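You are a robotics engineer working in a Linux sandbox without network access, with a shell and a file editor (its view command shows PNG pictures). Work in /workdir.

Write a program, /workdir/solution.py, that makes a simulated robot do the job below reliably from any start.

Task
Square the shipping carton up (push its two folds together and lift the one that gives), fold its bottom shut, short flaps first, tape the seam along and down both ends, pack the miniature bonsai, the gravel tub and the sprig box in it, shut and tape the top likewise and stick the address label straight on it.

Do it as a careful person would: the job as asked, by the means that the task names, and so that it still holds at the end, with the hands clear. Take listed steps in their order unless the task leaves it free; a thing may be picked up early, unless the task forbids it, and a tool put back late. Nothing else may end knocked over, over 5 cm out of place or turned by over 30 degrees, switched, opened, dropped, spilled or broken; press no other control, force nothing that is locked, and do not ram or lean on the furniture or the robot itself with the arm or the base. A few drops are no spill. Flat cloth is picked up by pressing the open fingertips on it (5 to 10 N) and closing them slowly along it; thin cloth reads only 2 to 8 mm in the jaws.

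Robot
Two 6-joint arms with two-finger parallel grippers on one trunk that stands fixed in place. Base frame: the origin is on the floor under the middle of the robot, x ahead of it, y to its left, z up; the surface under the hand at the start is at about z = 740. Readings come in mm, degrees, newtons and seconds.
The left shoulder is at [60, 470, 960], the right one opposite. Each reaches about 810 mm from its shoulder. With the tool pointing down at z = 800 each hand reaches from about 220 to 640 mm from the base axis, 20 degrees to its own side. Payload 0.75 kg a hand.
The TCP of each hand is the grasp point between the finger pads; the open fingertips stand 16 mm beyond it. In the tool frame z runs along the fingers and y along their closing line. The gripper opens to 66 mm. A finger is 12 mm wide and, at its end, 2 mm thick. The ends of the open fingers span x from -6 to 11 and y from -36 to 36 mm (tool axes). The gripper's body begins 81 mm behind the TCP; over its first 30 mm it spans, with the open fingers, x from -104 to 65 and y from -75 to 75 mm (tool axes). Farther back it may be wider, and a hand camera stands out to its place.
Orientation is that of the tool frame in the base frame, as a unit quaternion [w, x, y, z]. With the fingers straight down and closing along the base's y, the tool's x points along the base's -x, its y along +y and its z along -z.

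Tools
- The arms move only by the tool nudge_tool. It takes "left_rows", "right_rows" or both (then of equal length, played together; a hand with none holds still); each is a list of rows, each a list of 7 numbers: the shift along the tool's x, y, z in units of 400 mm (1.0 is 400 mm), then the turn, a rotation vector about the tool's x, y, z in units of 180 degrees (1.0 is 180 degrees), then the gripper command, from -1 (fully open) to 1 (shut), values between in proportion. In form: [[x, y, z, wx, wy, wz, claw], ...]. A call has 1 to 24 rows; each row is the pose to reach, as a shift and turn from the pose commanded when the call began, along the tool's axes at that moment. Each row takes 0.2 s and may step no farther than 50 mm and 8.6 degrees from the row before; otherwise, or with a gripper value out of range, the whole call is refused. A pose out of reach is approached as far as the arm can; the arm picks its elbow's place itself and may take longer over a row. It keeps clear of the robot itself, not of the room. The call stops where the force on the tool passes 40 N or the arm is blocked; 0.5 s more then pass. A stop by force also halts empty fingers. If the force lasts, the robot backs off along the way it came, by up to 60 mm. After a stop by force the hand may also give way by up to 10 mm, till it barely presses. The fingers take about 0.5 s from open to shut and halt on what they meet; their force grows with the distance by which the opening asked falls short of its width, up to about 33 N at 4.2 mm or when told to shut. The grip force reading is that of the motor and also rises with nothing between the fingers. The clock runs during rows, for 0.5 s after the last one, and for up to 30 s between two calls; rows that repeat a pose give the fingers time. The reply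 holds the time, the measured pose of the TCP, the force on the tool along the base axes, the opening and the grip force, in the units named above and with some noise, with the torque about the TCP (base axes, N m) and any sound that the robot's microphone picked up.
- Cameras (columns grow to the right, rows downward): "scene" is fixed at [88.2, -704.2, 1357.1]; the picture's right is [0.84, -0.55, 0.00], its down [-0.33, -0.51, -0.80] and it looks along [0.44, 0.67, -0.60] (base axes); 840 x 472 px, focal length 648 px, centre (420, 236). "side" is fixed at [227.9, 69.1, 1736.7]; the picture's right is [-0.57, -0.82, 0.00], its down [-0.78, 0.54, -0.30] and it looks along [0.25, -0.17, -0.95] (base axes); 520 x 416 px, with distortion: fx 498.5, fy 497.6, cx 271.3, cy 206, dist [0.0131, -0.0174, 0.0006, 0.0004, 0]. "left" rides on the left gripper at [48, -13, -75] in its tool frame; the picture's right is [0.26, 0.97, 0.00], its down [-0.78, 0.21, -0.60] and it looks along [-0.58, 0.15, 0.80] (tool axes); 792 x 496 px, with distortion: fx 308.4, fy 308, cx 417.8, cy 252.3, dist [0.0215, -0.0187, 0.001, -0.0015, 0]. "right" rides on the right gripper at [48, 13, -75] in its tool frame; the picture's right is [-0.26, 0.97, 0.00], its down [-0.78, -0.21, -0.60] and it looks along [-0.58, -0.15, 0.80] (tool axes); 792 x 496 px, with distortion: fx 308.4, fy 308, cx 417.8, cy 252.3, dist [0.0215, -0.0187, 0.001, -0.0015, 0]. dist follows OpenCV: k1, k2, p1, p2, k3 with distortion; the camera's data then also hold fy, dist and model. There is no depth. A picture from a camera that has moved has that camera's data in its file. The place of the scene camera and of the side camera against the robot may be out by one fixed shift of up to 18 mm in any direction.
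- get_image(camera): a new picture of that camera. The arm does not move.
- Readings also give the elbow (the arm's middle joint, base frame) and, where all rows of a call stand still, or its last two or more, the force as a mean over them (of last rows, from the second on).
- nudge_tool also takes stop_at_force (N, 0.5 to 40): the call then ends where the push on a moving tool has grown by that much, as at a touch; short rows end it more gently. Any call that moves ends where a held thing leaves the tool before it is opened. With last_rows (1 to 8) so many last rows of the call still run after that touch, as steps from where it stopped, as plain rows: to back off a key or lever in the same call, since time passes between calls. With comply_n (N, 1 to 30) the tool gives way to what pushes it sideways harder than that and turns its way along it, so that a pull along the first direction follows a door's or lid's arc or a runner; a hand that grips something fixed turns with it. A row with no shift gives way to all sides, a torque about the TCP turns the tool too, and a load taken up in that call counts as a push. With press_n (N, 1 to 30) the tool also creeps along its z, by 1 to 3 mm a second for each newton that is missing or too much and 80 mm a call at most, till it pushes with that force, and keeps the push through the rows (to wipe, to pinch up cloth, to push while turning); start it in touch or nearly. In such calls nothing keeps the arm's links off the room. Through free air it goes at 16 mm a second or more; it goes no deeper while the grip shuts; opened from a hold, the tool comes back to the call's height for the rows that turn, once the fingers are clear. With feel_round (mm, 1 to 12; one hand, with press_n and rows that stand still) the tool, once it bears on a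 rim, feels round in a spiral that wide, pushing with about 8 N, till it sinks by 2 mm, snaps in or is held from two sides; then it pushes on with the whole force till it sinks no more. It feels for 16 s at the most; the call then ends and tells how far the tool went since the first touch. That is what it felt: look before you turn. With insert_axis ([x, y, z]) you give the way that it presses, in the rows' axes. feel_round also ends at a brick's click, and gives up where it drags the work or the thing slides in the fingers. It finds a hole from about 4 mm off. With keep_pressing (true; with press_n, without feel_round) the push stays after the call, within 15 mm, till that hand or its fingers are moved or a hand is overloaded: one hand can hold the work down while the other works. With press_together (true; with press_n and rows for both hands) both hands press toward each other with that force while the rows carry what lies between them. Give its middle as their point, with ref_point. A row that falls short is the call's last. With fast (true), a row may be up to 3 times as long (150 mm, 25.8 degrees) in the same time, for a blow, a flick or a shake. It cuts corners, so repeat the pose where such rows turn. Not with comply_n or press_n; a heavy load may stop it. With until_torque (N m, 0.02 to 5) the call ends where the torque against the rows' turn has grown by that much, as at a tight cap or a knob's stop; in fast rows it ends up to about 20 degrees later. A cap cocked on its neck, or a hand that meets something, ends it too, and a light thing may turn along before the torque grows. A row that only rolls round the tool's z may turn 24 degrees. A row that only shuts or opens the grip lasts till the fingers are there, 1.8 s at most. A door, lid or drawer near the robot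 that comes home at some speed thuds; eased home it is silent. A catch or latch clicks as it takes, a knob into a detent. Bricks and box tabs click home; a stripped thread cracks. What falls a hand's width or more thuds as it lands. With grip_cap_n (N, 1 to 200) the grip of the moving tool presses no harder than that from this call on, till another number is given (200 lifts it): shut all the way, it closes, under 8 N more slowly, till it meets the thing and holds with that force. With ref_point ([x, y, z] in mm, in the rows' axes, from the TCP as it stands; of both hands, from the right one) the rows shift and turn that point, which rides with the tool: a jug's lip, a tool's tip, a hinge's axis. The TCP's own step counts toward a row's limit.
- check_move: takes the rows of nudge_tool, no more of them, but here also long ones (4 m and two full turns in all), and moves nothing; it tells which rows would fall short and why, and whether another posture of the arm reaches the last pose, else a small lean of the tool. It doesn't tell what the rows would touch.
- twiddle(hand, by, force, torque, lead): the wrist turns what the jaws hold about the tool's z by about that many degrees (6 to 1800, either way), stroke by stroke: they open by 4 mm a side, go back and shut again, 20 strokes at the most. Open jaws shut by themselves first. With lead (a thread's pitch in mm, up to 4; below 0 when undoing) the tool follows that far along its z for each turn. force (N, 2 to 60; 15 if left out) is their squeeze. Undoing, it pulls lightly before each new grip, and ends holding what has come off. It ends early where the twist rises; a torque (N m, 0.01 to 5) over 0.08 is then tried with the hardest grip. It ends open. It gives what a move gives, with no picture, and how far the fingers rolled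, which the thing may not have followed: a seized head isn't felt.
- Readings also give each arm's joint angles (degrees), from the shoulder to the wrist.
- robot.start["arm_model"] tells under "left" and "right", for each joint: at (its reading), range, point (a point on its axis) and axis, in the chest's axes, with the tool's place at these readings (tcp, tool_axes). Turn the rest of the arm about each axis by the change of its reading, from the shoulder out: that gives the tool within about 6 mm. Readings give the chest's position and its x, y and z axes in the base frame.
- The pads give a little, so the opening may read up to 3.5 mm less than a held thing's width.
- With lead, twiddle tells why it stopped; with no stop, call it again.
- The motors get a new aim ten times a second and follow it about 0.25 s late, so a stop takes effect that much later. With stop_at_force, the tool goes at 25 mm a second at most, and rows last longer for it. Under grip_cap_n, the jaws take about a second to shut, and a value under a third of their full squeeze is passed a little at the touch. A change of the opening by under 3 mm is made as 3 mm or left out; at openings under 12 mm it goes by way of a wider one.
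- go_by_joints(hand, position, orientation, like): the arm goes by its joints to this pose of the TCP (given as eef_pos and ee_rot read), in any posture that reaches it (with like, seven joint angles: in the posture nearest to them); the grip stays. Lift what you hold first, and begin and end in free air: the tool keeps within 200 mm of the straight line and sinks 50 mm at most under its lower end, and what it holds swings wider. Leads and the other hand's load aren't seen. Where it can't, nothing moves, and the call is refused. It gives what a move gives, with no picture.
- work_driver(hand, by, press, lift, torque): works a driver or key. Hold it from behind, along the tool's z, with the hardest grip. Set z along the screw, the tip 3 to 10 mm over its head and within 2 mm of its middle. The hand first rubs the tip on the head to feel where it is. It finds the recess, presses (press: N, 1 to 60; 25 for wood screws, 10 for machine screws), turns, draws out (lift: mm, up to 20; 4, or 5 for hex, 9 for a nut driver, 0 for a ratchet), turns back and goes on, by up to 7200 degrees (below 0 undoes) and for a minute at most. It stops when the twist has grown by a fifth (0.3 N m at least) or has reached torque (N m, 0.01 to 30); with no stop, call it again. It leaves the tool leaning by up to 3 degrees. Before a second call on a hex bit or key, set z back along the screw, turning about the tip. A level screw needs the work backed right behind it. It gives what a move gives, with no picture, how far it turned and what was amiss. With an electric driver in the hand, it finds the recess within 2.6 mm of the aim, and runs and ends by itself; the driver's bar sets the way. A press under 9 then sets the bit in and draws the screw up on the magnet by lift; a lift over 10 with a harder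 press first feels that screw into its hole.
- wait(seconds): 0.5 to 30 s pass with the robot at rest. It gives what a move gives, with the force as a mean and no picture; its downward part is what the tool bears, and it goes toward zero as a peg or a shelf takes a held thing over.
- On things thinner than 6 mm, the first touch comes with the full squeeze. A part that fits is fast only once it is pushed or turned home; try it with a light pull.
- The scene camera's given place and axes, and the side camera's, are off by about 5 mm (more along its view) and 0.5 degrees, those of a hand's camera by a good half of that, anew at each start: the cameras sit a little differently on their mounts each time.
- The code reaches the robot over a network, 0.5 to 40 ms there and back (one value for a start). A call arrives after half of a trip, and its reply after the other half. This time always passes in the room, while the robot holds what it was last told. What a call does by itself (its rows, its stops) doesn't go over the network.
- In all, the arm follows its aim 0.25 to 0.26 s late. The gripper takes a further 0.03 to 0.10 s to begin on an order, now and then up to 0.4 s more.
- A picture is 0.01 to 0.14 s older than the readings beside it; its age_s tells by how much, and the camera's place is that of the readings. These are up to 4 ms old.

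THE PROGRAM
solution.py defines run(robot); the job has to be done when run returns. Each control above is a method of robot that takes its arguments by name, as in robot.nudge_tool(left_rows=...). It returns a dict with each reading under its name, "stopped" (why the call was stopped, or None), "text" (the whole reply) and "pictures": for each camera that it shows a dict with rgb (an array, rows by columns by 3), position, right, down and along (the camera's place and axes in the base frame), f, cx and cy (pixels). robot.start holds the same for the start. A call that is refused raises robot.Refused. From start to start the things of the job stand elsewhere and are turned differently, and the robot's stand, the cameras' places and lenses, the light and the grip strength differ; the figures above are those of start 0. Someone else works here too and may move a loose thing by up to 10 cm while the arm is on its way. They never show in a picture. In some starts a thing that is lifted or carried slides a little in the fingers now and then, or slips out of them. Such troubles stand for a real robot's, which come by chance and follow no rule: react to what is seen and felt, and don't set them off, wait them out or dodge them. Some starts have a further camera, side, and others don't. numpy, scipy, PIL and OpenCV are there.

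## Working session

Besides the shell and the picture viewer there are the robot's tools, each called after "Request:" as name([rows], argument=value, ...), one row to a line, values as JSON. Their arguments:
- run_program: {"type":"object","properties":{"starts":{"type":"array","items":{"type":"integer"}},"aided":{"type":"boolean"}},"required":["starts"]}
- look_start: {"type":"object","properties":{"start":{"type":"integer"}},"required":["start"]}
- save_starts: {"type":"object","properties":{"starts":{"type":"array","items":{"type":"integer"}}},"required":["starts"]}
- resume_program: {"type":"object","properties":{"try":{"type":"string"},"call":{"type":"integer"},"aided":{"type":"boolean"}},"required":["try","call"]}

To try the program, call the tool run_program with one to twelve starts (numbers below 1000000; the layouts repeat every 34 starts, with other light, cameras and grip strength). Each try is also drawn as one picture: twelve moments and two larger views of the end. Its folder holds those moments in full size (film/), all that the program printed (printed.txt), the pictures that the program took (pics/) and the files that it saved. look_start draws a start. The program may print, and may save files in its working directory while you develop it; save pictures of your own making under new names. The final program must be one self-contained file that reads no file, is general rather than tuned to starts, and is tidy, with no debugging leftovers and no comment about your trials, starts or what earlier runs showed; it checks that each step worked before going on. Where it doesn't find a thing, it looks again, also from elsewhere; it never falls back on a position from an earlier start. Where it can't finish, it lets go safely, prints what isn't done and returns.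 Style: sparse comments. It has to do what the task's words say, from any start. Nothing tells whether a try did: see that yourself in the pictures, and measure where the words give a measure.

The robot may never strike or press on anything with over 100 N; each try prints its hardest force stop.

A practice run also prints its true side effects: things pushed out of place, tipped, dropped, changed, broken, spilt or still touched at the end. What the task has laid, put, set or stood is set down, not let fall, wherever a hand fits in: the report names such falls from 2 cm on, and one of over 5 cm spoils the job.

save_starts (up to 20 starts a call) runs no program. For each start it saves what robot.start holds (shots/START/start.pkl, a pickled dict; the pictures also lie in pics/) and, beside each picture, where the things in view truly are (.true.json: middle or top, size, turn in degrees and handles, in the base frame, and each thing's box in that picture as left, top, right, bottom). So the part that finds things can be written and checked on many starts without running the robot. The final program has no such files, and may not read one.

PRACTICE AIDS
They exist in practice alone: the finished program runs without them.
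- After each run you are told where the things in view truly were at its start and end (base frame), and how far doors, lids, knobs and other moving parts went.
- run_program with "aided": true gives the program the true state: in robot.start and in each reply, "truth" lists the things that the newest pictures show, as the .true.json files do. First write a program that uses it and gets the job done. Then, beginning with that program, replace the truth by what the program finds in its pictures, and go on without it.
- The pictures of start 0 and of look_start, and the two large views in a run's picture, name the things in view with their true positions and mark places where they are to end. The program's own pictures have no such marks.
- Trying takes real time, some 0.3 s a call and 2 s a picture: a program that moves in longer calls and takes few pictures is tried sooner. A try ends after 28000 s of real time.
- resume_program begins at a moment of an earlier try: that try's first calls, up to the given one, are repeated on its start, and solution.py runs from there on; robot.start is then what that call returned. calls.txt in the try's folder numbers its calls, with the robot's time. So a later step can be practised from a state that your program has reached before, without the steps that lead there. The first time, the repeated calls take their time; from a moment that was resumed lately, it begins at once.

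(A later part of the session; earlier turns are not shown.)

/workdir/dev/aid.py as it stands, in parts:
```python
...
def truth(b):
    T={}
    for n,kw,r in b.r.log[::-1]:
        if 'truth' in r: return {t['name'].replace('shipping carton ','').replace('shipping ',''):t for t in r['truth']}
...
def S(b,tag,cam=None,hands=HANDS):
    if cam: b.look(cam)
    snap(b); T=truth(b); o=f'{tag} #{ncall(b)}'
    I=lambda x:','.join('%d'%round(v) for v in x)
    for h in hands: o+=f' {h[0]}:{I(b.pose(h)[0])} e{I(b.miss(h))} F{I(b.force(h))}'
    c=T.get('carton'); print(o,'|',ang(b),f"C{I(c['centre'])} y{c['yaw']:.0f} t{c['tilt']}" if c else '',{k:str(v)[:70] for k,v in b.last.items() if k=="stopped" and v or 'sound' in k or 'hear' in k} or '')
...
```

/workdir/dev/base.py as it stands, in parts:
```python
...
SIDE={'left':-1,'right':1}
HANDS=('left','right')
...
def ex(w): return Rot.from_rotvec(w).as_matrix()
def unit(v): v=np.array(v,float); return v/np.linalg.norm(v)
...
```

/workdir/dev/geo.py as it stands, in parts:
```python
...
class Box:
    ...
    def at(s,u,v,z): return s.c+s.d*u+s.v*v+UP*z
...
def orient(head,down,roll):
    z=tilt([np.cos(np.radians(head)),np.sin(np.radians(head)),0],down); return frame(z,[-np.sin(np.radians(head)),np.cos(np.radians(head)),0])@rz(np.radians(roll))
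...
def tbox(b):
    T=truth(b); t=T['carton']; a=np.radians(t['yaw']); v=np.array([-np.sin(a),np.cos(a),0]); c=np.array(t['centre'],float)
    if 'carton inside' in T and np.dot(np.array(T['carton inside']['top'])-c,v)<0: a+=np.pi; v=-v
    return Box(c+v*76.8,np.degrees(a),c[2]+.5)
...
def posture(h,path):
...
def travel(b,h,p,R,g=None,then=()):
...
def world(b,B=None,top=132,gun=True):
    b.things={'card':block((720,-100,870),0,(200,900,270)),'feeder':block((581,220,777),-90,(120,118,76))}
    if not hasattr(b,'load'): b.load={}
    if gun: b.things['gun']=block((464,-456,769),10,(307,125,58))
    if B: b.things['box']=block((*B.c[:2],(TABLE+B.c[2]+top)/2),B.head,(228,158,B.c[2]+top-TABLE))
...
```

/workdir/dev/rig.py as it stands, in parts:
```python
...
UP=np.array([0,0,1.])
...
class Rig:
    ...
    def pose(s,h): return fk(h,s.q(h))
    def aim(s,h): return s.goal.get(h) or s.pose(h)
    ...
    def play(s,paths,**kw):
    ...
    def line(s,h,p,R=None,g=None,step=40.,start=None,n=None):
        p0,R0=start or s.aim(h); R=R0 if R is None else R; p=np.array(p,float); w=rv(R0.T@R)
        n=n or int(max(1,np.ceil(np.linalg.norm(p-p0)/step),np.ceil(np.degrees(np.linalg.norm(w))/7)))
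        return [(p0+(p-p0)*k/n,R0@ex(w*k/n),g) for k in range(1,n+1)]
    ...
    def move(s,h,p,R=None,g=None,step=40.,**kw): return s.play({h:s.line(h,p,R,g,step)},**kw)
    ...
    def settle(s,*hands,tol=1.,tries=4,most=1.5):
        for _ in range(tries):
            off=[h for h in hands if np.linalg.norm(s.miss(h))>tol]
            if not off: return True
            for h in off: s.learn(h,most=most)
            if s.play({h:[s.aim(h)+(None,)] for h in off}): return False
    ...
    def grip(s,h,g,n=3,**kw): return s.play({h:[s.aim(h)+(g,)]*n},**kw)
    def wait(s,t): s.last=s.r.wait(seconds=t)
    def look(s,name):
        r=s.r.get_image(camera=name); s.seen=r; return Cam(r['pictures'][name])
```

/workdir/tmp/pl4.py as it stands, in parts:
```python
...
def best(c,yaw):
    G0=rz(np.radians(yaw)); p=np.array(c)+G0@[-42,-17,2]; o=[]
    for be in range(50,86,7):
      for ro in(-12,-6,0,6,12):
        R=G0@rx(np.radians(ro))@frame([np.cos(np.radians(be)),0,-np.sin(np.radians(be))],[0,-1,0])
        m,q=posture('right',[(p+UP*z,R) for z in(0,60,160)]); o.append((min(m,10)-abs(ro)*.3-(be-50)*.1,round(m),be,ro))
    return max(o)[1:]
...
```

View /workdir/tmp/m.png

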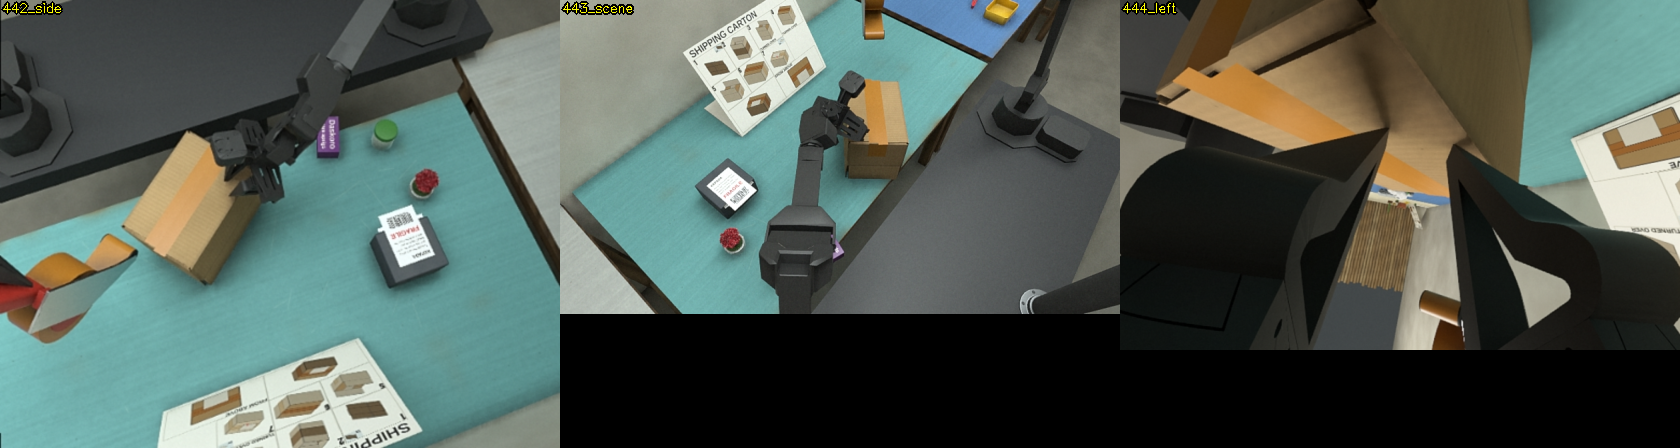

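```bash
cd /workdir && ./mo scene 1 800 380,90,580,290 -1:
```

```text
/workdir/runs/063_start7 1 (800, 800, 3)
```

View /workdir/tmp/m.png

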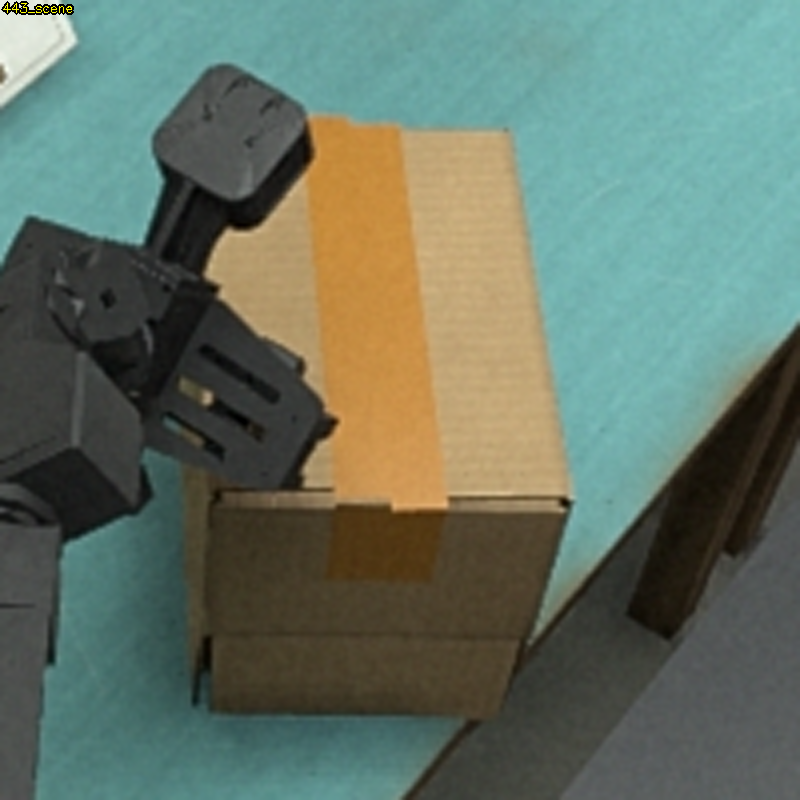

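```bash
cd /workdir
cat > dev/x_turn.py <<'E'
def put_gun(b):
    h='right'; p,R=b.home; print(p,np.degrees(np.arcsin(-R[2,2])))
    travel(b,h,p+UP*130,R,None,[(p,R)]); S(b,'above','scene',[h]); b.push[h]=UP*3; b.move(h,p+UP*30,step=12); b.push[h]=np.zeros(3); b.move(h,p-UP*2,step=6); S(b,'down','scene',[h]); print(truth(b).get('red tape gun'))
    b.grip(h,40,3); b.load={}; b.move(h,p+UP*90,g=40,step=15); S(b,'left it','scene',[h]); print(truth(b).get('red tape gun'))
def squeeze(h,c,head,th,way,out=0.,gap=44,pitch=35,first=None):
    d=np.array([np.cos(np.radians(head)),np.sin(np.radians(head)),0]); M=ex(d*np.radians(th*way))
    R=M@orient(head+(0 if h=='left' else 180),pitch*np.cos(np.radians(th)),first[h]); s=SIDE[h]
    n=-d*s; return c+d*s*(113.5+out)-R[:,2]*16-R[:,0]*6*np.clip((R[:,0]@n)*5,-1,1),R,gap
def main(b):
    b.look('scene'); B=tbox(b); B.c+=B.d*3; world(b,B,60,gun=False)
    p,R=b.aim('left'); b.push['left']=np.zeros(3); b.move('left',p+UP*70,step=15); put_gun(b); world(b,B,60)
    c0=B.at(0,0,-11); c2=np.array([390,-20,740+70.]); h2=-62; best=[]
    def path(h,way,first):
        P=[squeeze(h,c0+UP*z,B.head,0,way,first=first) for z in(0,15,30,50)]
        for t in np.linspace(0,1,31)[1:]:
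            c=c0+(c2-c0)*t; c[2]=911+30*np.sin(np.pi*t)-25*t*t; P.append(squeeze(h,c,B.head+(h2-B.head)*t,180*t,way,first=first))
        return P+[squeeze(h,c2+UP*z,h2,180,way,first=first) for z in(55,35,20,10,4,0)]
    for way in(1,-1):
        o=[max(((posture(h,path(h,way,{h:f}))[0],f) for f in(0,180))) for h in HANDS]; print(way,o); best.append((min(o)[0],way,{h:x[1] for h,x in zip(HANDS,o)}))
    _,way,first=max(best,key=lambda x:x[0]); P={h:path(h,way,first) for h in HANDS}
    for h in HANDS: travel(b,h,*squeeze(h,c0,B.head,0,way,25,first=first),P[h])
    b.play({h:b.line(h,squeeze(h,c0,B.head,0,way,5,first=first)[0]) for h in HANDS}); b.settle(*HANDS); S(b,'set','scene')
    for h in HANDS: b.push[h]=-B.d*SIDE[h]*8
    b.play({h:[P[h][0]]*3 for h in HANDS}); S(b,'press','scene')
    for i,j in((1,4),(4,10),(10,16),(16,22),(22,28),(28,34),(34,38),(38,40)):
        n=unit(P['right'][j-1][0]-P['left'][j-1][0])
        for h in HANDS: b.push[h]=-n*SIDE[h]*8+UP*.6
        b.play({h:P[h][i:j] for h in HANDS}); S(b,f'r{j}','scene')
    for h in HANDS: b.push[h]=np.zeros(3)
    b.play({h:b.line(h,squeeze(h,c2,h2,180,way,25,first=first)[0],step=8) for h in HANDS}); S(b,'free','scene'); b.look('side')
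E
./mk dev/gun.py+dev/x_turn.py 063 386; cat tmp/out.txt | cut -c1-200 | head -12
```

```text
dry ok, calls 44
[ 425.6 -480.   771. ] 49.627382930694985
above #391 r:422,-492,896 e-3,-12,-5 F-5,1,-9 | kb90.3 kt-1.8 fb90.3 lb90.0 lt-0.1 lw87.5 rb90.0 rw87.5 C309,-214,871 y-49 t90 {'heard': 'snap'}
down #394 r:417,-495,762 e-8,-15,-7 F-5,1,-9 | kb90.3 kt-1.8 fb90.3 lb90.0 lt-0.1 lw87.5 rb90.0 rw87.5 C309,-214,871 y-49 t90 {'heard': 'snap'}
{'name': 'red tape gun', 'centre': [534.0, -351.0, 1171.0], 'size': [307.0, 125.0, 58.0], 'yaw': 134.0, 'tilt': 89, 'foot_top_z': [1005.0, 1337.0], 'handles': [[548.0, -364.0, 1264.0]]}
left it #397 r:422,-494,861 e-4,-14,0 F-5,1,-9 | kb90.3 kt-1.8 fb90.3 lb90.0 lt-0.1 lw87.5 rb90.0 rw87.5 C309,-214,871 y-49 t90 {'heard': 'snap'}
{'name': 'red tape gun', 'centre': [534.0, -351.0, 1171.0], 'size': [307.0, 125.0, 58.0], 'yaw': 134.0, 'tilt': 89, 'foot_top_z': [1005.0, 1337.0], 'handles': [[548.0, -364.0, 1264.0]]}
1 [(np.float64(3.469778509543204), 0), (np.float64(11.572316895698592), 180)]
-1 [(np.float64(-27.088843818657466), 0), (np.float64(3.6648569792803585), 0)]
set #409 l:285,-66,868 e4,-2,3 F-1,2,23 r:456,-267,872 e-1,0,7 F-5,1,-9 | kb90.3 kt-1.8 fb90.3 lb90.0 lt-0.1 lw87.5 rb90.0 rw87.5 C309,-214,871 y-49 t90 {'heard': 'snap'}
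press #411 l:299,-71,879 e15,-3,15 F-1,2,23 r:435,-246,862 e-19,18,-3 F-5,1,-9 | kb90.3 kt-1.8 fb90.3 lb90.0 lt-0.1 lw87.5 rb90.0 rw87.5 C309,-214,871 y-49 t90 {'heard': 'snap'}
r4 #413 l:298,-71,940 e15,-4,26 F-1,2,23 r:440,-246,923 e-15,18,8 F-5,1,-9 | kb90.3 kt-1.8 fb90.3 lb90.0 lt-0.1 lw87.5 rb90.0 rw87.5 C309,-214,871 y-49 t90 {'heard': 'snap'}
r10 #415 l:299,-36,936 e8,-1,6 F-1,2,23 r:434,-224,926 e-19,16,-4 F-5,1,-9 | kb90.3 kt-1.8 fb90.3 lb90.0 lt-0.1 lw87.5 rb90.0 rw87.5 C309,-214,871 y-49 t90 {'heard': 'snap'}
```

Request:
resume_program(try="063_start7", call=386, aided=true)

```text
start 7: the program ran to its end; ended at 499 s after 44 calls; force stops 0; side effects: none; picture: runs/064_start7/film.png
truly, at the start (base frame, mm): shipping carton middle [450.0, -55.0, 742.0], turned -90.0 degrees; miniature bonsai middle [456.0, 315.0, 783.0], turned -162.0 degrees; shipping carton inside top [400.0, -55.0, 818.0], turned -90.0 degrees; gravel tub middle [312.0, 283.0, 771.0], turned 174.0 degrees; sprig box middle [315.0, 152.0, 757.0], turned -12.0 degrees; address label middle [555.0, 220.0, 815.0], turned -90.0 degrees; shipping carton front bottom flap middle [356.0, -55.0, 742.0], turned to 0.0 degrees (shut 90.0, open 0.0); shipping carton left bottom flap middle [360.0, -20.0, 748.0], turned to 0.0 degrees (shut 90.0, open 0.0); shipping carton back bottom flap middle [356.0, -205.0, 751.0], turned to 0.0 degrees (shut 90.0, open 0.0); shipping carton left wall middle [450.0, -20.0, 748.0], turned to 2.0 degrees (shut 90.0, open 0.0); shipping carton back wall middle [450.0, -205.0, 751.0], turned to 178.0 degrees (shut 90.0, open 0.0); label feeder middle [581.0, 220.0, 777.0], turned -90.0 degrees; shipping carton left top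 flap middle [540.0, -20.0, 748.0], turned to 0.0 degrees (shut 90.0, open 0.0); shipping carton front top flap middle [544.0, -55.0, 742.0], turned to 0.0 degrees (shut 90.0, open 0.0); shipping carton back top flap middle [544.0, -205.0, 751.0], turned to 0.0 degrees (shut 90.0, open 0.0); red tape gun middle [464.0, -456.0, 769.0], turned 10.0 degrees
truly, at the end (base frame, mm): shipping carton middle [298.0, -76.0, 871.0], turned -60.0 degrees; miniature bonsai middle [456.0, 315.0, 783.0], turned -162.0 degrees; shipping carton inside top [364.0, -38.0, 921.0], turned -60.0 degrees; gravel tub middle [312.0, 283.0, 771.0], turned 174.0 degrees; sprig box middle [266.0, 163.0, 757.0], turned -20.0 degrees; address label middle [555.0, 220.0, 815.0], turned -90.0 degrees; shipping carton right top flap middle [422.0, -137.0, 782.0], turned to 0.1 degrees (shut 90.0, open 0.0); shipping carton left top flap middle [310.0, 56.0, 782.0], turned to 0.4 degrees (shut 90.0, open 0.0); shipping carton right wall middle [422.0, -137.0, 871.0], turned to 87.4 degrees (shut 90.0, open 0.0); shipping carton left wall middle [309.0, 56.0, 871.0], turned to 87.4 degrees (shut 90.0, open 0.0); shipping carton right bottom flap middle [404.0, -103.0, 923.0], turned to 90.0 degrees (shut 90.0, open 0.0); shipping carton left bottom flap middle [327.0, 23.0, 923.0], turned to 90.0 degrees (shut 90.0, open 0.0); shipping carton back top flap middle [433.0, -5.0, 778.0], turned to 1.7 degrees (shut 90.0, open 0.0); shipping carton back wall middle [434.0, -5.0, 871.0], turned to 92.6 degrees (shut 90.0, open 0.0); shipping carton back bottom flap middle [401.0, -24.0, 927.0], turned to 90.3 degrees (shut 90.0, open 0.0); shipping carton front top flap middle [297.0, -76.0, 778.0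], turned to -1.0 degrees (shut 90.0, open 0.0)
truly, parts that move: shipping carton front bottom flap turns from 90 (shut) to 0 (open) degrees: 0 at the start, 0 to 90.3 on the way, 90.2 at the end; shipping carton left bottom flap turns from 90 (shut) to 0 (open) degrees: 0 at the start, 0 to 90 on the way, 90 at the end; shipping carton back bottom flap turns from 90 (shut) to 0 (open) degrees: 0 at the start, 0 to 90.3 on the way, 90.3 at the end; shipping carton left wall turns from 90 (shut) to 0 (open) degrees: 2 at the start, 2 to 87.5 on the way, 87.4 at the end; shipping carton back wall turns from 90 (shut) to 0 (open) degrees: 178 at the start, 92.5 to 178 on the way, 92.6 at the end; shipping carton left top flap turns from 90 (shut) to 0 (open) degrees: 0 at the start, -0.1 to 0.4 on the way, 0.4 at the end; shipping carton front top flap turns from 90 (shut) to 0 (open) degrees: 0 at the start, -1 to 0 on the way, -1 at the end; shipping carton back top flap turns from 90 (shut) to 0 (open) degrees: 0 at the start, -1.8 to 2.7 on the way, 1.7 at the end
```

```bash
cd /workdir && ./last; ./mo scene 5 380 300,20,740,380 -11:
```

```text
/workdir/runs/064_start7
[ 425.6 -480.   771. ] 49.627382930694985
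above #391 r:422,-479,896 e-4,1,-5 F-4,0,-4 | kb90.3 kt-1.0 fb90.3 lb90.0 lt-0.1 lw87.5 rb90.0 rw87.5 C309,-212,871 y-49 t90 
down #394 r:426,-481,771 e0,-1,2 F-5,1,7 | kb90.3 kt-1.0 fb90.3 lb90.0 lw87.5 rb90.0 rt0.1 rw87.5 C309,-212,871 y-49 t90 
{'name': 'red tape gun', 'centre': [469.0, -459.0, 772.0], 'size': [307.0, 125.0, 58.0], 'yaw': 9.0, 'tilt': 5, 'foot_top_z': [736.0, 809.0], 'handles': [[379.0, -491.0, 770.0]]}
left it #397 r:425,-480,861 e-1,0,0 F0,0,-2 | kb90.3 kt-1.0 fb90.3 lb90.0 lt-0.1 lw87.5 rb90.0 rw87.5 C309,-212,871 y-49 t90 
{'name': 'red tape gun', 'centre': [469.0, -460.0, 769.0], 'size': [307.0, 125.0, 58.0], 'yaw': 9.0, 'tilt': 0, 'foot_top_z': [740.0, 798.0], 'handles': [[380.0, -492.0, 769.0]]}
1 [(np.float64(3.469778509543204), 0), (np.float64(11.572316895698592), 180)]
-1 [(np.float64(-27.088843818657466), 0), (np.float64(3.6648569792803585), 0)]
set #409 l:280,-65,865 e0,-1,1 F-1,4,1 r:458,-268,864 e0,-1,-1 F6,1,-2 | kb90.3 kt-1.0 fb90.3 lb90.0 lt-0.1 lw87.5 rb90.0 rt0.1 rw87.5 C309,-212,871 y-49 t90 
press #411 l:282,-69,866 e-1,-1,1 F-9,13,1 r:453,-266,862 e-1,-2,-2 F13,-7,-2 | kb90.3 kt-0.9 fb90.3 lb90.0 lt-0.1 lw87.5 rb90.0 rt0.1 rw87.5 C311,-215,871 y-47 t90 
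r4 #413 l:282,-68,913 e-1,-1,-2 F-8,8,-2 r:454,-266,913 e0,-2,-2 F7,-7,-3 | kb90.3 kt-0.9 fb90.3 lb90.0 lt-0.1 lw87.5 rb90.0 rt0.1 rw87.5 C311,-215,872 y-47 t90 
r10 #415 l:291,-38,928 e0,-2,-1 F-5,6,1 r:453,-242,931 e0,-3,1 F6,-9,1 | kb90.3 kt-0.8 fb90.2 lb90.0 lt-0.1 lw87.5 rb90.0 rt0.1 rw87.5 C292,-202,874 y-51 t90 
r16 #417 l:304,-3,937 e1,-3,2 F-5,8,2 r:457,-215,936 e2,-4,2 F1,-10,1 | kb90.3 kt-0.2 fb90.2 lb90.0 lt-0.1 lw87.5 rb90.0 rt0.1 rw87.5 C297,-166,872 y-54 t90 
r22 #419 l:311,26,935 e3,-3,5 F-2,4,-2 r:455,-193,936 e4,-4,6 F0,-10,5 | kb90.3 kt2.7 fb90.2 lb90.0 lt-0.1 lw87.5 rb90.0 rt0.1 rw87.5 C304,-132,871 y-57 t90 
r28 #421 l:324,62,914 e3,-1,-1 F-4,8,-2 r:455,-163,913 e2,-2,-2 F10,-6,-2 | kb90.3 kt0.8 fb90.2 lb90.0 lt-0.1 lw87.5 rb90.0 rt0.1 rw87.5 C304,-100,871 y-59 t90 
r34 #423 l:331,91,895 e2,-4,5 F0,5,-2 r:452,-140,889 e1,-5,-1 F10,-7,-1 | kb90.3 kt1.4 fb90.2 lb90.0 lt-0.1 lw87.5 rb90.0 rt0.1 rw87.4 C297,-78,871 y-60 t90 
r38 #425 l:332,92,830 e3,-3,6 F-5,11,3 r:453,-138,826 e2,-3,1 F0,-10,2 | kb90.3 kt1.4 ft-0.5 lb90.0 lt-0.1 lw87.5 rb90.0 rt0.1 rw87.4 C297,-77,871 y-60 t90 
r40 #427 l:331,92,822 e2,-3,7 F-10,18,9 r:454,-137,822 e3,-2,8 F1,-14,8 | kb90.3 kt1.6 ft-0.7 lb90.0 lt0.4 lw87.5 rb90.0 rt0.1 rw87.4 C297,-76,871 y-60 t90 
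free #429 l:317,116,812 e0,-1,-2 F2,-4,-3 r:462,-156,815 e0,1,1 F-5,-1,1 | kb90.3 kt1.7 ft-1.0 lb90.0 lt0.4 lw87.4 rb90.0 rt0.1 rw87.4 C298,-76,871 y-60 t90 
/workdir/runs/064_start7 11 (930, 1900, 3)
```

View /workdir/tmp/m.png

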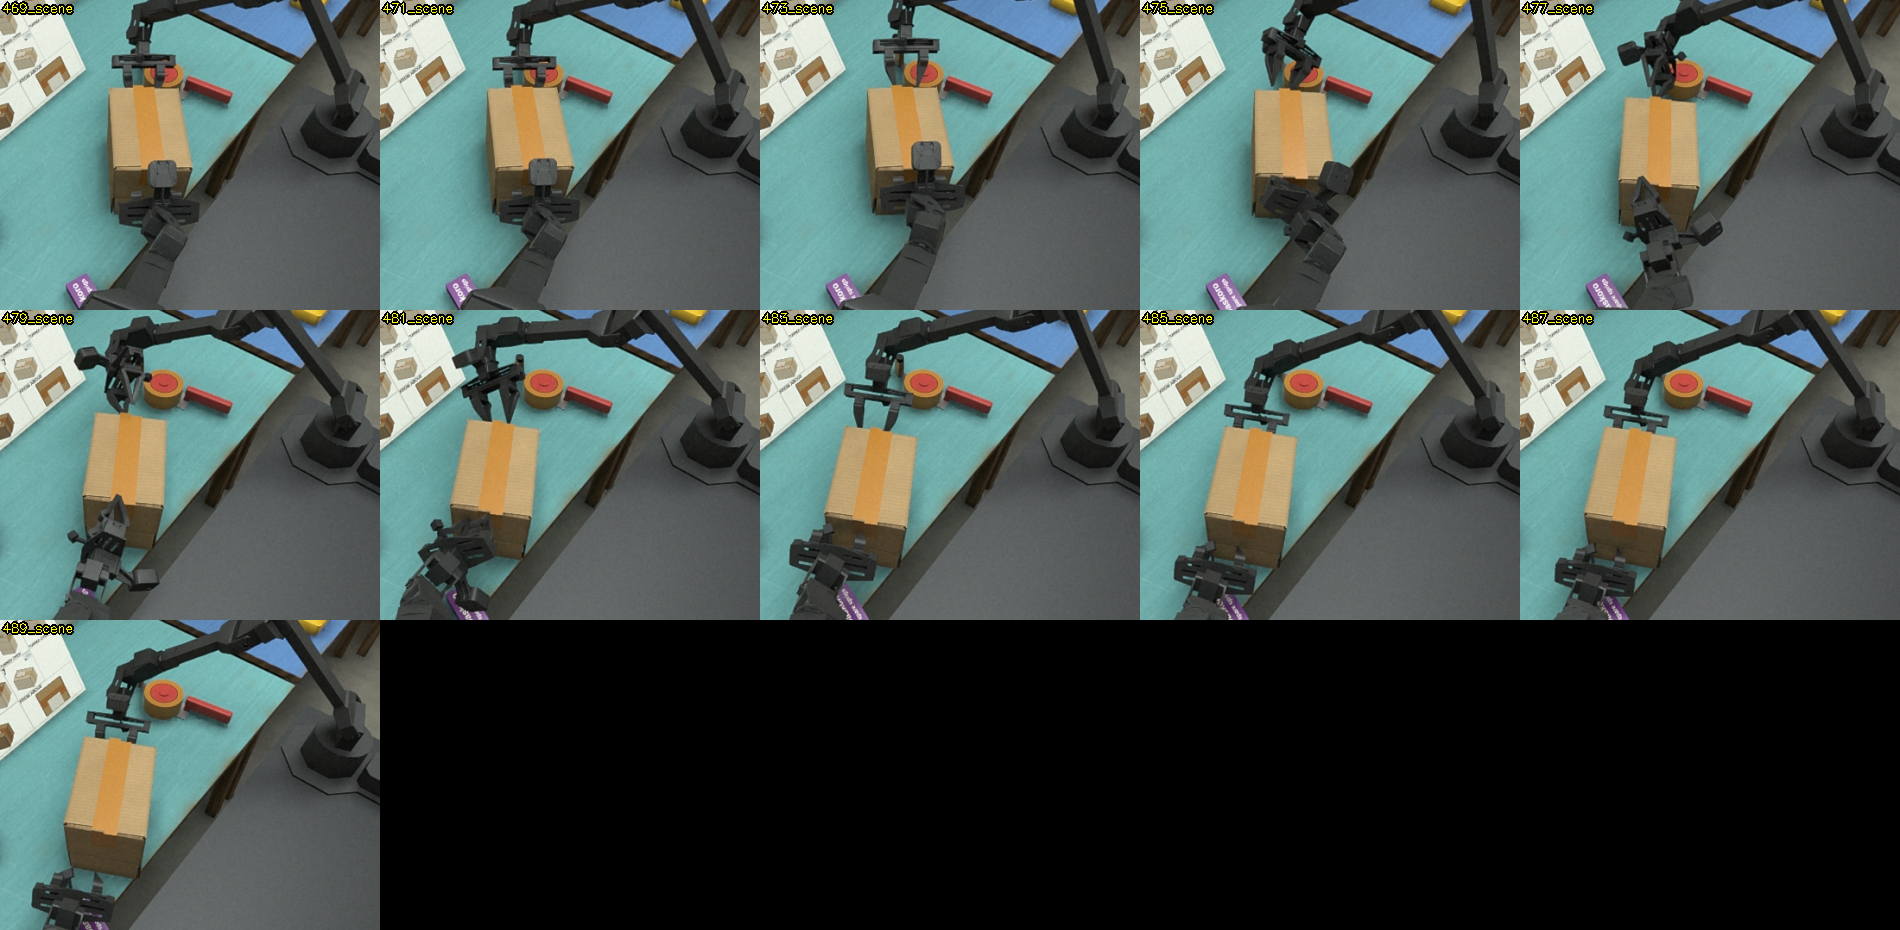

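```bash
cd /workdir
cat > dev/x_t.py <<'E'
def main(b):
    b.look('scene'); B=tbox(b); A={h:b.aim(h) for h in HANDS}
    def Z(tag): S(b,tag,'scene'); print('   span %.1f'%np.linalg.norm(b.pose('left')[0]-b.pose('right')[0]),truth(b)['carton']['centre'],truth(b)['carton']['foot_top_z'])
    for F in(8,14,22):
        for h in HANDS: b.push[h]=-B.d*SIDE[h]*F
        b.play({h:[(A[h][0]-B.d*SIDE[h]*5,A[h][1],None)]*3 for h in HANDS})
        b.play({h:[(A[h][0]-B.d*SIDE[h]*5+UP*z,A[h][1],None) for z in np.linspace(0,20,8)] for h in HANDS}); Z(f'up{F}'); b.wait(3); Z('wait')
        for h in HANDS: b.push[h]=np.zeros(3)
        b.play({h:[A[h]+(None,)]*3 for h in HANDS})
E
./mk dev/gun.py+dev/x_t.py 064 409
```

```text
dry ok, calls 19
```

Request:
resume_program(try="064_start7", call=409, aided=true)

```text
start 7: the program ran to its end; ended at 509 s after 19 calls; force stops 0; side effects: none; picture: runs/065_start7/film.png
truly, at the start (base frame, mm): shipping carton middle [450.0, -55.0, 742.0], turned -90.0 degrees; miniature bonsai middle [456.0, 315.0, 783.0], turned -162.0 degrees; shipping carton inside top [400.0, -55.0, 818.0], turned -90.0 degrees; gravel tub middle [312.0, 283.0, 771.0], turned 174.0 degrees; sprig box middle [315.0, 152.0, 757.0], turned -12.0 degrees; address label middle [555.0, 220.0, 815.0], turned -90.0 degrees; shipping carton front bottom flap middle [356.0, -55.0, 742.0], turned to 0.0 degrees (shut 90.0, open 0.0); shipping carton left bottom flap middle [360.0, -20.0, 748.0], turned to 0.0 degrees (shut 90.0, open 0.0); shipping carton back bottom flap middle [356.0, -205.0, 751.0], turned to 0.0 degrees (shut 90.0, open 0.0); shipping carton left wall middle [450.0, -20.0, 748.0], turned to 2.0 degrees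 (shut 90.0, open 0.0); shipping carton back wall middle [450.0, -205.0, 751.0], turned to 178.0 degrees (shut 90.0, open 0.0); label feeder middle [581.0, 220.0, 777.0], turned -90.0 degrees; shipping carton left top flap middle [540.0, -20.0, 748.0], turned to 0.0 degrees (shut 90.0, open 0.0); shipping carton front top flap middle [544.0, -55.0, 742.0], turned to 0.0 degrees (shut 90.0, open 0.0); shipping carton back top flap middle [544.0, -205.0, 751.0], turned to 0.0 degrees (shut 90.0, open 0.0); red tape gun middle [464.0, -456.0, 769.0], turned 10.0 degrees
truly, at the end (base frame, mm): shipping carton middle [312.0, -220.0, 871.0], turned -47.0 degrees; miniature bonsai middle [456.0, 315.0, 783.0], turned -162.0 degrees; shipping carton inside top [368.0, -167.0, 921.0], turned -47.0 degrees; gravel tub middle [312.0, 283.0, 771.0], turned 174.0 degrees; sprig box middle [266.0, 163.0, 757.0], turned -20.0 degrees; address label middle [555.0, 220.0, 815.0], turned -90.0 degrees; shipping carton left wall middle [294.0, -88.0, 871.0], turned to 87.4 degrees (shut 90.0, open 0.0); shipping carton right wall middle [447.0, -251.0, 871.0], turned to 87.4 degrees (shut 90.0, open 0.0); shipping carton right bottom flap middle [422.0, -222.0, 923.0], turned to 90.0 degrees (shut 90.0, open 0.0); shipping carton left bottom flap middle [319.0, -117.0, 923.0], turned to 90.0 degrees (shut 90.0, open 0.0); shipping carton left top flap middle [294.0, -88.0, 782.0], turned to -0.1 degrees (shut 90.0, open 0.0); shipping carton right top flap middle [447.0, -251.0, 782.0], turned to 0.1 degrees (shut 90.0, open 0.0); shipping carton front bottom flap middle [340.0, -193.0, 927.0], turned to 90.2 degrees (shut 90.0, open 0.0); shipping carton back bottom flap middle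 [401.0, -145.0, 927.0], turned to 90.3 degrees (shut 90.0, open 0.0); shipping carton back wall middle [428.0, -119.0, 871.0], turned to 92.6 degrees (shut 90.0, open 0.0); shipping carton back top flap middle [429.0, -119.0, 778.0], turned to -0.9 degrees (shut 90.0, open 0.0)
truly, parts that move: shipping carton front bottom flap turns from 90 (shut) to 0 (open) degrees: 0 at the start, 0 to 90.3 on the way, 90.2 at the end; shipping carton left bottom flap turns from 90 (shut) to 0 (open) degrees: 0 at the start, 0 to 90 on the way, 90 at the end; shipping carton back bottom flap turns from 90 (shut) to 0 (open) degrees: 0 at the start, 0 to 90.3 on the way, 90.3 at the end; shipping carton left wall turns from 90 (shut) to 0 (open) degrees: 2 at the start, 2 to 87.5 on the way, 87.4 at the end; shipping carton back wall turns from 90 (shut) to 0 (open) degrees: 178 at the start, 92.5 to 178 on the way, 92.6 at the end; shipping carton left top flap turns from 90 (shut) to 0 (open) degrees: 0 at the start, -0.1 to 0 on the way, -0.1 at the end; shipping carton front top flap turns from 90 (shut) to 0 (open) degrees: 0 at the start, 0 to 0 on the way, 0 at the end; shipping carton back top flap turns from 90 (shut) to 0 (open) degrees: 0 at the start, -1.8 to 0 on the way, -0.9 at the end
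```

```bash
cd /workdir && ./last | cut -c1-170
```

```text
/workdir/runs/065_start7
up8 #413 l:283,-68,881 e0,0,-4 F-7,8,-2 r:454,-266,883 e0,-2,-2 F6,-8,-3 | kb90.3 kt-0.9 fb90.3 lb90.0 lt-0.1 lw87.5 rb90.0 rt0.1 rw87.5 C310,-217,871 y-47 t90 
   span 261.9 [310.0, -217.0, 871.0] [816.0, 927.0]
wait #415 l:283,-69,883 e-1,-1,-2 F-7,8,-2 r:455,-266,884 e1,-2,0 F10,-8,-3 | kb90.3 kt-0.9 fb90.2 lb90.0 lt-0.1 lw87.5 rb90.0 rt0.1 rw87.5 C310,-217,871 y-47 t90 
   span 261.7 [310.0, -217.0, 871.0] [816.0, 927.0]
up14 #419 l:283,-69,882 e0,-1,-3 F-11,12,-2 r:454,-267,884 e0,-3,-1 F13,-11,-2 | kb90.3 kt-0.9 fb90.2 lb90.0 lt-0.1 lw87.5 rb90.0 rt0.1 rw87.4 C310,-218,873 y-47 t90 
   span 261.5 [310.0, -218.0, 873.0] [816.0, 930.0]
wait #421 l:283,-70,884 e-1,-3,-1 F-12,14,-3 r:454,-268,885 e0,-4,0 F15,-13,-2 | kb90.3 kt-0.9 fb90.2 lb90.0 lt-0.1 lw87.5 rb90.0 rt0.1 rw87.4 C310,-218,873 y-47 t90 
   span 261.3 [310.0, -218.0, 873.0] [816.0, 930.0]
  ! stopped in row 4 (right hand): the arm was blocked (hand on something outside); the commanded pose is now the measured one
up22 #425 l:283,-70,893 e-1,-3,9 F-1,0,-4 r:459,-264,893 e5,0,8 F0,0,-2 | kb90.3 kt-0.9 fb90.2 lb90.0 lt-0.1 lw87.4 rb90.0 rt0.1 rw87.4 C311,-218,871 y-47 t90 
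   span 262.3 [311.0, -218.0, 871.0] [816.0, 927.0]
wait #427 l:283,-71,895 e-1,-3,10 F-1,1,-3 r:460,-264,894 e6,0,9 F0,-1,-2 | kb90.3 kt-0.9 fb90.2 lb90.0 lt-0.1 lw87.4 rb90.0 rt0.1 rw87.4 C312,-219,871 y-47 t90 
   span 262.2 [312.0, -219.0, 871.0] [816.0, 927.0]
```

```bash
cd /workdir
cat > dev/x_turn.py <<'E'
DIAG=np.degrees(np.arctan2(78.5,113.5))
def cage(h,c,head,th,way,first,out=0.,gap=56,pitch=22):
    e=np.array([np.cos(np.radians(head)),np.sin(np.radians(head)),0]); M=ex(e*np.radians(th*way)); s=SIDE[h]; n=-e*s
    R=M@orient(head+(0 if h=='left' else 180),pitch*np.cos(np.radians(th)),first[h]); side=M@np.cross(UP,n)
    return c-n*(138-gap/2*np.cos(np.radians(20.6))+out)+side*gap/2*np.sin(np.radians(20.6))*SKEW-R[:,2]*16-R[:,0]*6*np.clip((R[:,0]@n)*5,-1,1),R,gap
SKEW=-1
def main(b):
    b.look('scene'); B=tbox(b); B.c+=B.d*3; world(b,B,60)
    c0=B.at(0,0,-11); h0=B.head-DIAG; c2=np.array([390,-40,740+70.]); h2=-70; best=[]
    for h in HANDS:
        p,R,g=cage(h,c0,h0,0,1,{h:0}); print([(np.array([x@B.d,x@B.v])) for x in(p+R@[6,y,16]-B.c for y in(-g/2,g/2))])
    def path(h,way,first):
        P=[cage(h,c0+UP*z,h0,0,way,first) for z in(0,15,30,50)]
        for t in np.linspace(0,1,31)[1:]:
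            c=c0+(c2-c0)*t; c[2]=911+30*np.sin(np.pi*t)-25*t*t; P.append(cage(h,c,h0+(h2-h0)*t,180*t,way,first))
        return P+[cage(h,c2+UP*z,h2,180,way,first) for z in(55,35,20,10,4,0)]
    for way in(1,-1):
        o=[max(((posture(h,path(h,way,{h:f}))[0],f) for f in(0,180))) for h in HANDS]; print(way,o); best.append((min(o)[0],way,{h:x[1] for h,x in zip(HANDS,o)}))
    _,way,first=max(best,key=lambda x:x[0]); P={h:path(h,way,first) for h in HANDS}
    for h in HANDS: travel(b,h,*cage(h,c0,h0,0,way,first,45),P[h])
    b.play({h:b.line(h,cage(h,c0,h0,0,way,first,5)[0],step=15) for h in HANDS}); b.settle(*HANDS); S(b,'set','scene')
    n=unit(P['right'][0][0]-P['left'][0][0])
    for h in HANDS: b.push[h]=-n*SIDE[h]*6
    b.play({h:[P[h][0]]*3 for h in HANDS}); S(b,'press','scene')
    for i,j in((1,4),(4,10),(10,16),(16,22),(22,28),(28,34),(34,38),(38,40)):
        n=unit(P['right'][j-1][0]-P['left'][j-1][0])
        for h in HANDS: b.push[h]=-n*SIDE[h]*6+UP*.6
        b.play({h:P[h][i:j] for h in HANDS}); S(b,f'r{j}','scene')
        if j==4 and truth(b)['carton']['centre'][2]<890: return
    for h in HANDS: b.push[h]=np.zeros(3)
    b.play({h:b.line(h,cage(h,c2,h2,180,way,first,45)[0],step=8) for h in HANDS}); S(b,'free','scene'); b.look('side')
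E
./mk dev/gun.py+dev/x_turn.py 064 397; cat tmp/out.txt | cut -c1-200 | head -5
```

```text
dry ok, calls 21
[array([-117.2,   35. ]), array([-85.3,  81.1])]
[array([117.2, -35. ]), array([ 85.3, -81.1])]
1 [(np.float64(5.335634459927661), 180), (np.float64(22.79618968868362), 180)]
-1 [(np.float64(24.67970819558797), 180), (np.float64(22.796189688683633), 0)]
set #414 l:343,-37,864 e-1,-5,3 F4,-5,1 r:391,-294,864 e-3,2,3 F0,0,-2 | kb90.3 kt-1.0 fb90.3 lb90.0 lt-0.1 lw87.5 rb90.0 rw87.5 C309,-212,871 y-49 t90 
```

Request:
resume_program(try="064_start7", call=397, aided=true)

```text
start 7: the program ran to its end; ended at 507 s after 34 calls; force stops 0; side effects: none; picture: runs/066_start7/film.png
truly, at the start (base frame, mm): shipping carton middle [450.0, -55.0, 742.0], turned -90.0 degrees; miniature bonsai middle [456.0, 315.0, 783.0], turned -162.0 degrees; shipping carton inside top [400.0, -55.0, 818.0], turned -90.0 degrees; gravel tub middle [312.0, 283.0, 771.0], turned 174.0 degrees; sprig box middle [315.0, 152.0, 757.0], turned -12.0 degrees; address label middle [555.0, 220.0, 815.0], turned -90.0 degrees; shipping carton front bottom flap middle [356.0, -55.0, 742.0], turned to 0.0 degrees (shut 90.0, open 0.0); shipping carton left bottom flap middle [360.0, -20.0, 748.0], turned to 0.0 degrees (shut 90.0, open 0.0); shipping carton back bottom flap middle [356.0, -205.0, 751.0], turned to 0.0 degrees (shut 90.0, open 0.0); shipping carton left wall middle [450.0, -20.0, 748.0], turned to 2.0 degrees (shut 90.0, open 0.0); shipping carton back wall middle [450.0, -205.0, 751.0], turned to 178.0 degrees (shut 90.0, open 0.0); label feeder middle [581.0, 220.0, 777.0], turned -90.0 degrees; shipping carton left top flap middle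 [540.0, -20.0, 748.0], turned to 0.0 degrees (shut 90.0, open 0.0); shipping carton front top flap middle [544.0, -55.0, 742.0], turned to 0.0 degrees (shut 90.0, open 0.0); shipping carton back top flap middle [544.0, -205.0, 751.0], turned to 0.0 degrees (shut 90.0, open 0.0); red tape gun middle [464.0, -456.0, 769.0], turned 10.0 degrees
truly, at the end (base frame, mm): shipping carton middle [462.0, -63.0, 797.0], turned -108.0 degrees; miniature bonsai middle [456.0, 315.0, 783.0], turned -162.0 degrees; shipping carton inside top [389.0, -40.0, 748.0], turned -108.0 degrees; gravel tub middle [312.0, 283.0, 771.0], turned 174.0 degrees; sprig box middle [266.0, 163.0, 757.0], turned -20.0 degrees; address label middle [555.0, 220.0, 815.0], turned -90.0 degrees; shipping carton left wall middle [422.0, 64.0, 797.0], turned to 87.4 degrees (shut 90.0, open 0.0); shipping carton right wall middle [354.0, -149.0, 797.0], turned to 87.4 degrees (shut 90.0, open 0.0); shipping carton right top flap middle [354.0, -149.0, 887.0], turned to 0.1 degrees (shut 90.0, open 0.0); shipping carton left top flap middle [422.0, 64.0, 887.0], turned to -0.1 degrees (shut 90.0, open 0.0); shipping carton left bottom flap middle [412.0, 27.0, 746.0], turned to 90.0 degrees (shut 90.0, open 0.0); shipping carton right bottom flap middle [364.0, -112.0, 746.0], turned to 90.0 degrees (shut 90.0, open 0.0); shipping carton back wall middle [314.0, -22.0, 797.0], turned to 92.6 degrees (shut 90.0, open 0.0); shipping carton front top flap middle [461.0, -63.0, 891.0], turned to 1.4 degrees (shut 90.0, open 0.0); shipping carton back top flap middle [313.0, -22.0, 891.0], turned to -0.9 degrees (shut 90.0, open 0.0); shipping carton back bottom flap middle [350.0, -34.0, 742.0], turned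 to 90.3 degrees (shut 90.0, open 0.0)
truly, parts that move: shipping carton front bottom flap turns from 90 (shut) to 0 (open) degrees: 0 at the start, 0 to 90.3 on the way, 90.2 at the end; shipping carton left bottom flap turns from 90 (shut) to 0 (open) degrees: 0 at the start, 0 to 90 on the way, 90 at the end; shipping carton back bottom flap turns from 90 (shut) to 0 (open) degrees: 0 at the start, 0 to 90.3 on the way, 90.3 at the end; shipping carton left wall turns from 90 (shut) to 0 (open) degrees: 2 at the start, 2 to 87.5 on the way, 87.4 at the end; shipping carton back wall turns from 90 (shut) to 0 (open) degrees: 178 at the start, 92.5 to 178 on the way, 92.6 at the end; shipping carton left top flap turns from 90 (shut) to 0 (open) degrees: 0 at the start, -0.1 to 0 on the way, -0.1 at the end; shipping carton front top flap turns from 90 (shut) to 0 (open) degrees: 0 at the start, 0 to 1.4 on the way, 1.4 at the end; shipping carton back top flap turns from 90 (shut) to 0 (open) degrees: 0 at the start, -1.8 to 0 on the way, -0.9 at the end
```

```bash
cd /workdir && ./last | cut -c1-170; ./mo scene 4 380 300,20,740,380 -11:
```

```text
/workdir/runs/066_start7
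[array([-117.2,   35. ]), array([-85.3,  81.1])]
[array([117.2, -35. ]), array([ 85.3, -81.1])]
1 [(np.float64(5.335634459927661), 180), (np.float64(22.79618968868362), 180)]
-1 [(np.float64(24.67970819558797), 180), (np.float64(22.796189688683633), 0)]
set #410 l:345,-32,861 e1,0,0 F-3,4,2 r:393,-296,861 e-1,0,0 F3,-1,-3 | kb90.3 kt-1.0 fb90.3 lb90.0 lt-0.1 lw87.5 rb90.0 rt0.1 rw87.5 C309,-212,871 y-49 t90 
press #412 l:343,-39,864 e-2,-2,3 F-3,9,1 r:390,-289,861 e-3,2,0 F1,-6,0 | kb90.3 fb90.3 ft1.4 lb90.0 lt-0.1 lw87.5 rb90.0 rt0.1 rw87.5 C303,-215,871 y-51 t90 
r4 #414 l:344,-40,910 e-1,-3,-1 F-2,5,-3 r:393,-290,910 e0,1,-1 F1,-5,-2 | kb90.3 fb90.3 ft1.4 lb90.0 lt-0.1 lw87.5 rb90.0 rt0.1 rw87.5 C306,-216,919 y-50 t90 
r10 #416 l:341,-17,934 e-3,-4,1 F-1,3,1 r:399,-265,920 e-2,0,-1 F-2,-6,0 | kb90.3 fb90.2 ft1.4 lb90.0 lt-0.1 lw87.4 rb90.0 rt0.1 rw87.4 C328,-193,973 y-53 t118 
r16 #418 l:348,8,947 e2,-2,3 F2,3,-2 r:403,-239,924 e-2,1,-1 F1,-4,-1 | kb90.3 kt-0.9 fb90.2 lb90.0 lt-0.1 lw87.4 rb90.0 rt0.1 rw87.4 C373,-161,1002 y-69 t141 
r22 #420 l:356,35,940 e2,-1,1 F2,2,-4 r:409,-212,920 e-3,2,-1 F4,-4,-3 | kb90.3 kt-0.9 fb90.2 lb90.0 lt-0.1 lw87.4 rb90.0 rt0.1 rw87.4 C424,-124,988 y-91 t142 
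r28 #422 l:355,58,920 e-1,-3,3 F1,2,-4 r:415,-189,907 e-2,1,0 F1,-5,-3 | kt-0.9 fb90.2 ft1.4 lb90.0 lt-0.1 lw87.4 rb90.0 rt0.1 rw87.4 C456,-90,937 y-104 t120 
r34 #424 l:355,82,892 e0,-3,5 F-4,6,2 r:423,-163,887 e-2,1,1 F-2,-6,0 | kb90.3 kt-0.9 ft1.4 lb90.0 lt-0.1 lw87.4 rb90.0 rt0.1 rw87.4 C462,-62,870 y-107 t91 
r38 #426 l:355,82,825 e0,-3,4 F-4,7,2 r:421,-163,822 e-4,2,2 F-3,-7,1 | kb90.3 kt-0.9 ft1.4 lb90.0 lt-0.1 lw87.4 rb90.0 rt0.1 rw87.4 C461,-62,803 y-108 t91 
r40 #428 l:357,81,821 e1,-4,10 F-5,10,7 r:422,-164,814 e-3,1,4 F-4,-9,5 | kb90.3 kt-0.9 ft1.4 lb90.0 lt-0.1 lw87.4 rb90.0 rt0.1 rw87.4 C461,-63,797 y-108 t90 
free #430 l:339,126,809 e-1,-1,-1 F2,-4,-3 r:439,-207,809 e-1,-1,-1 F-2,0,1 | kb90.3 kt-0.9 ft1.4 lb90.0 lt-0.1 lw87.4 rb90.0 rt0.1 rw87.4 C462,-63,797 y-108 t90 
/workdir/runs/066_start7 11 (930, 1520, 3)
```

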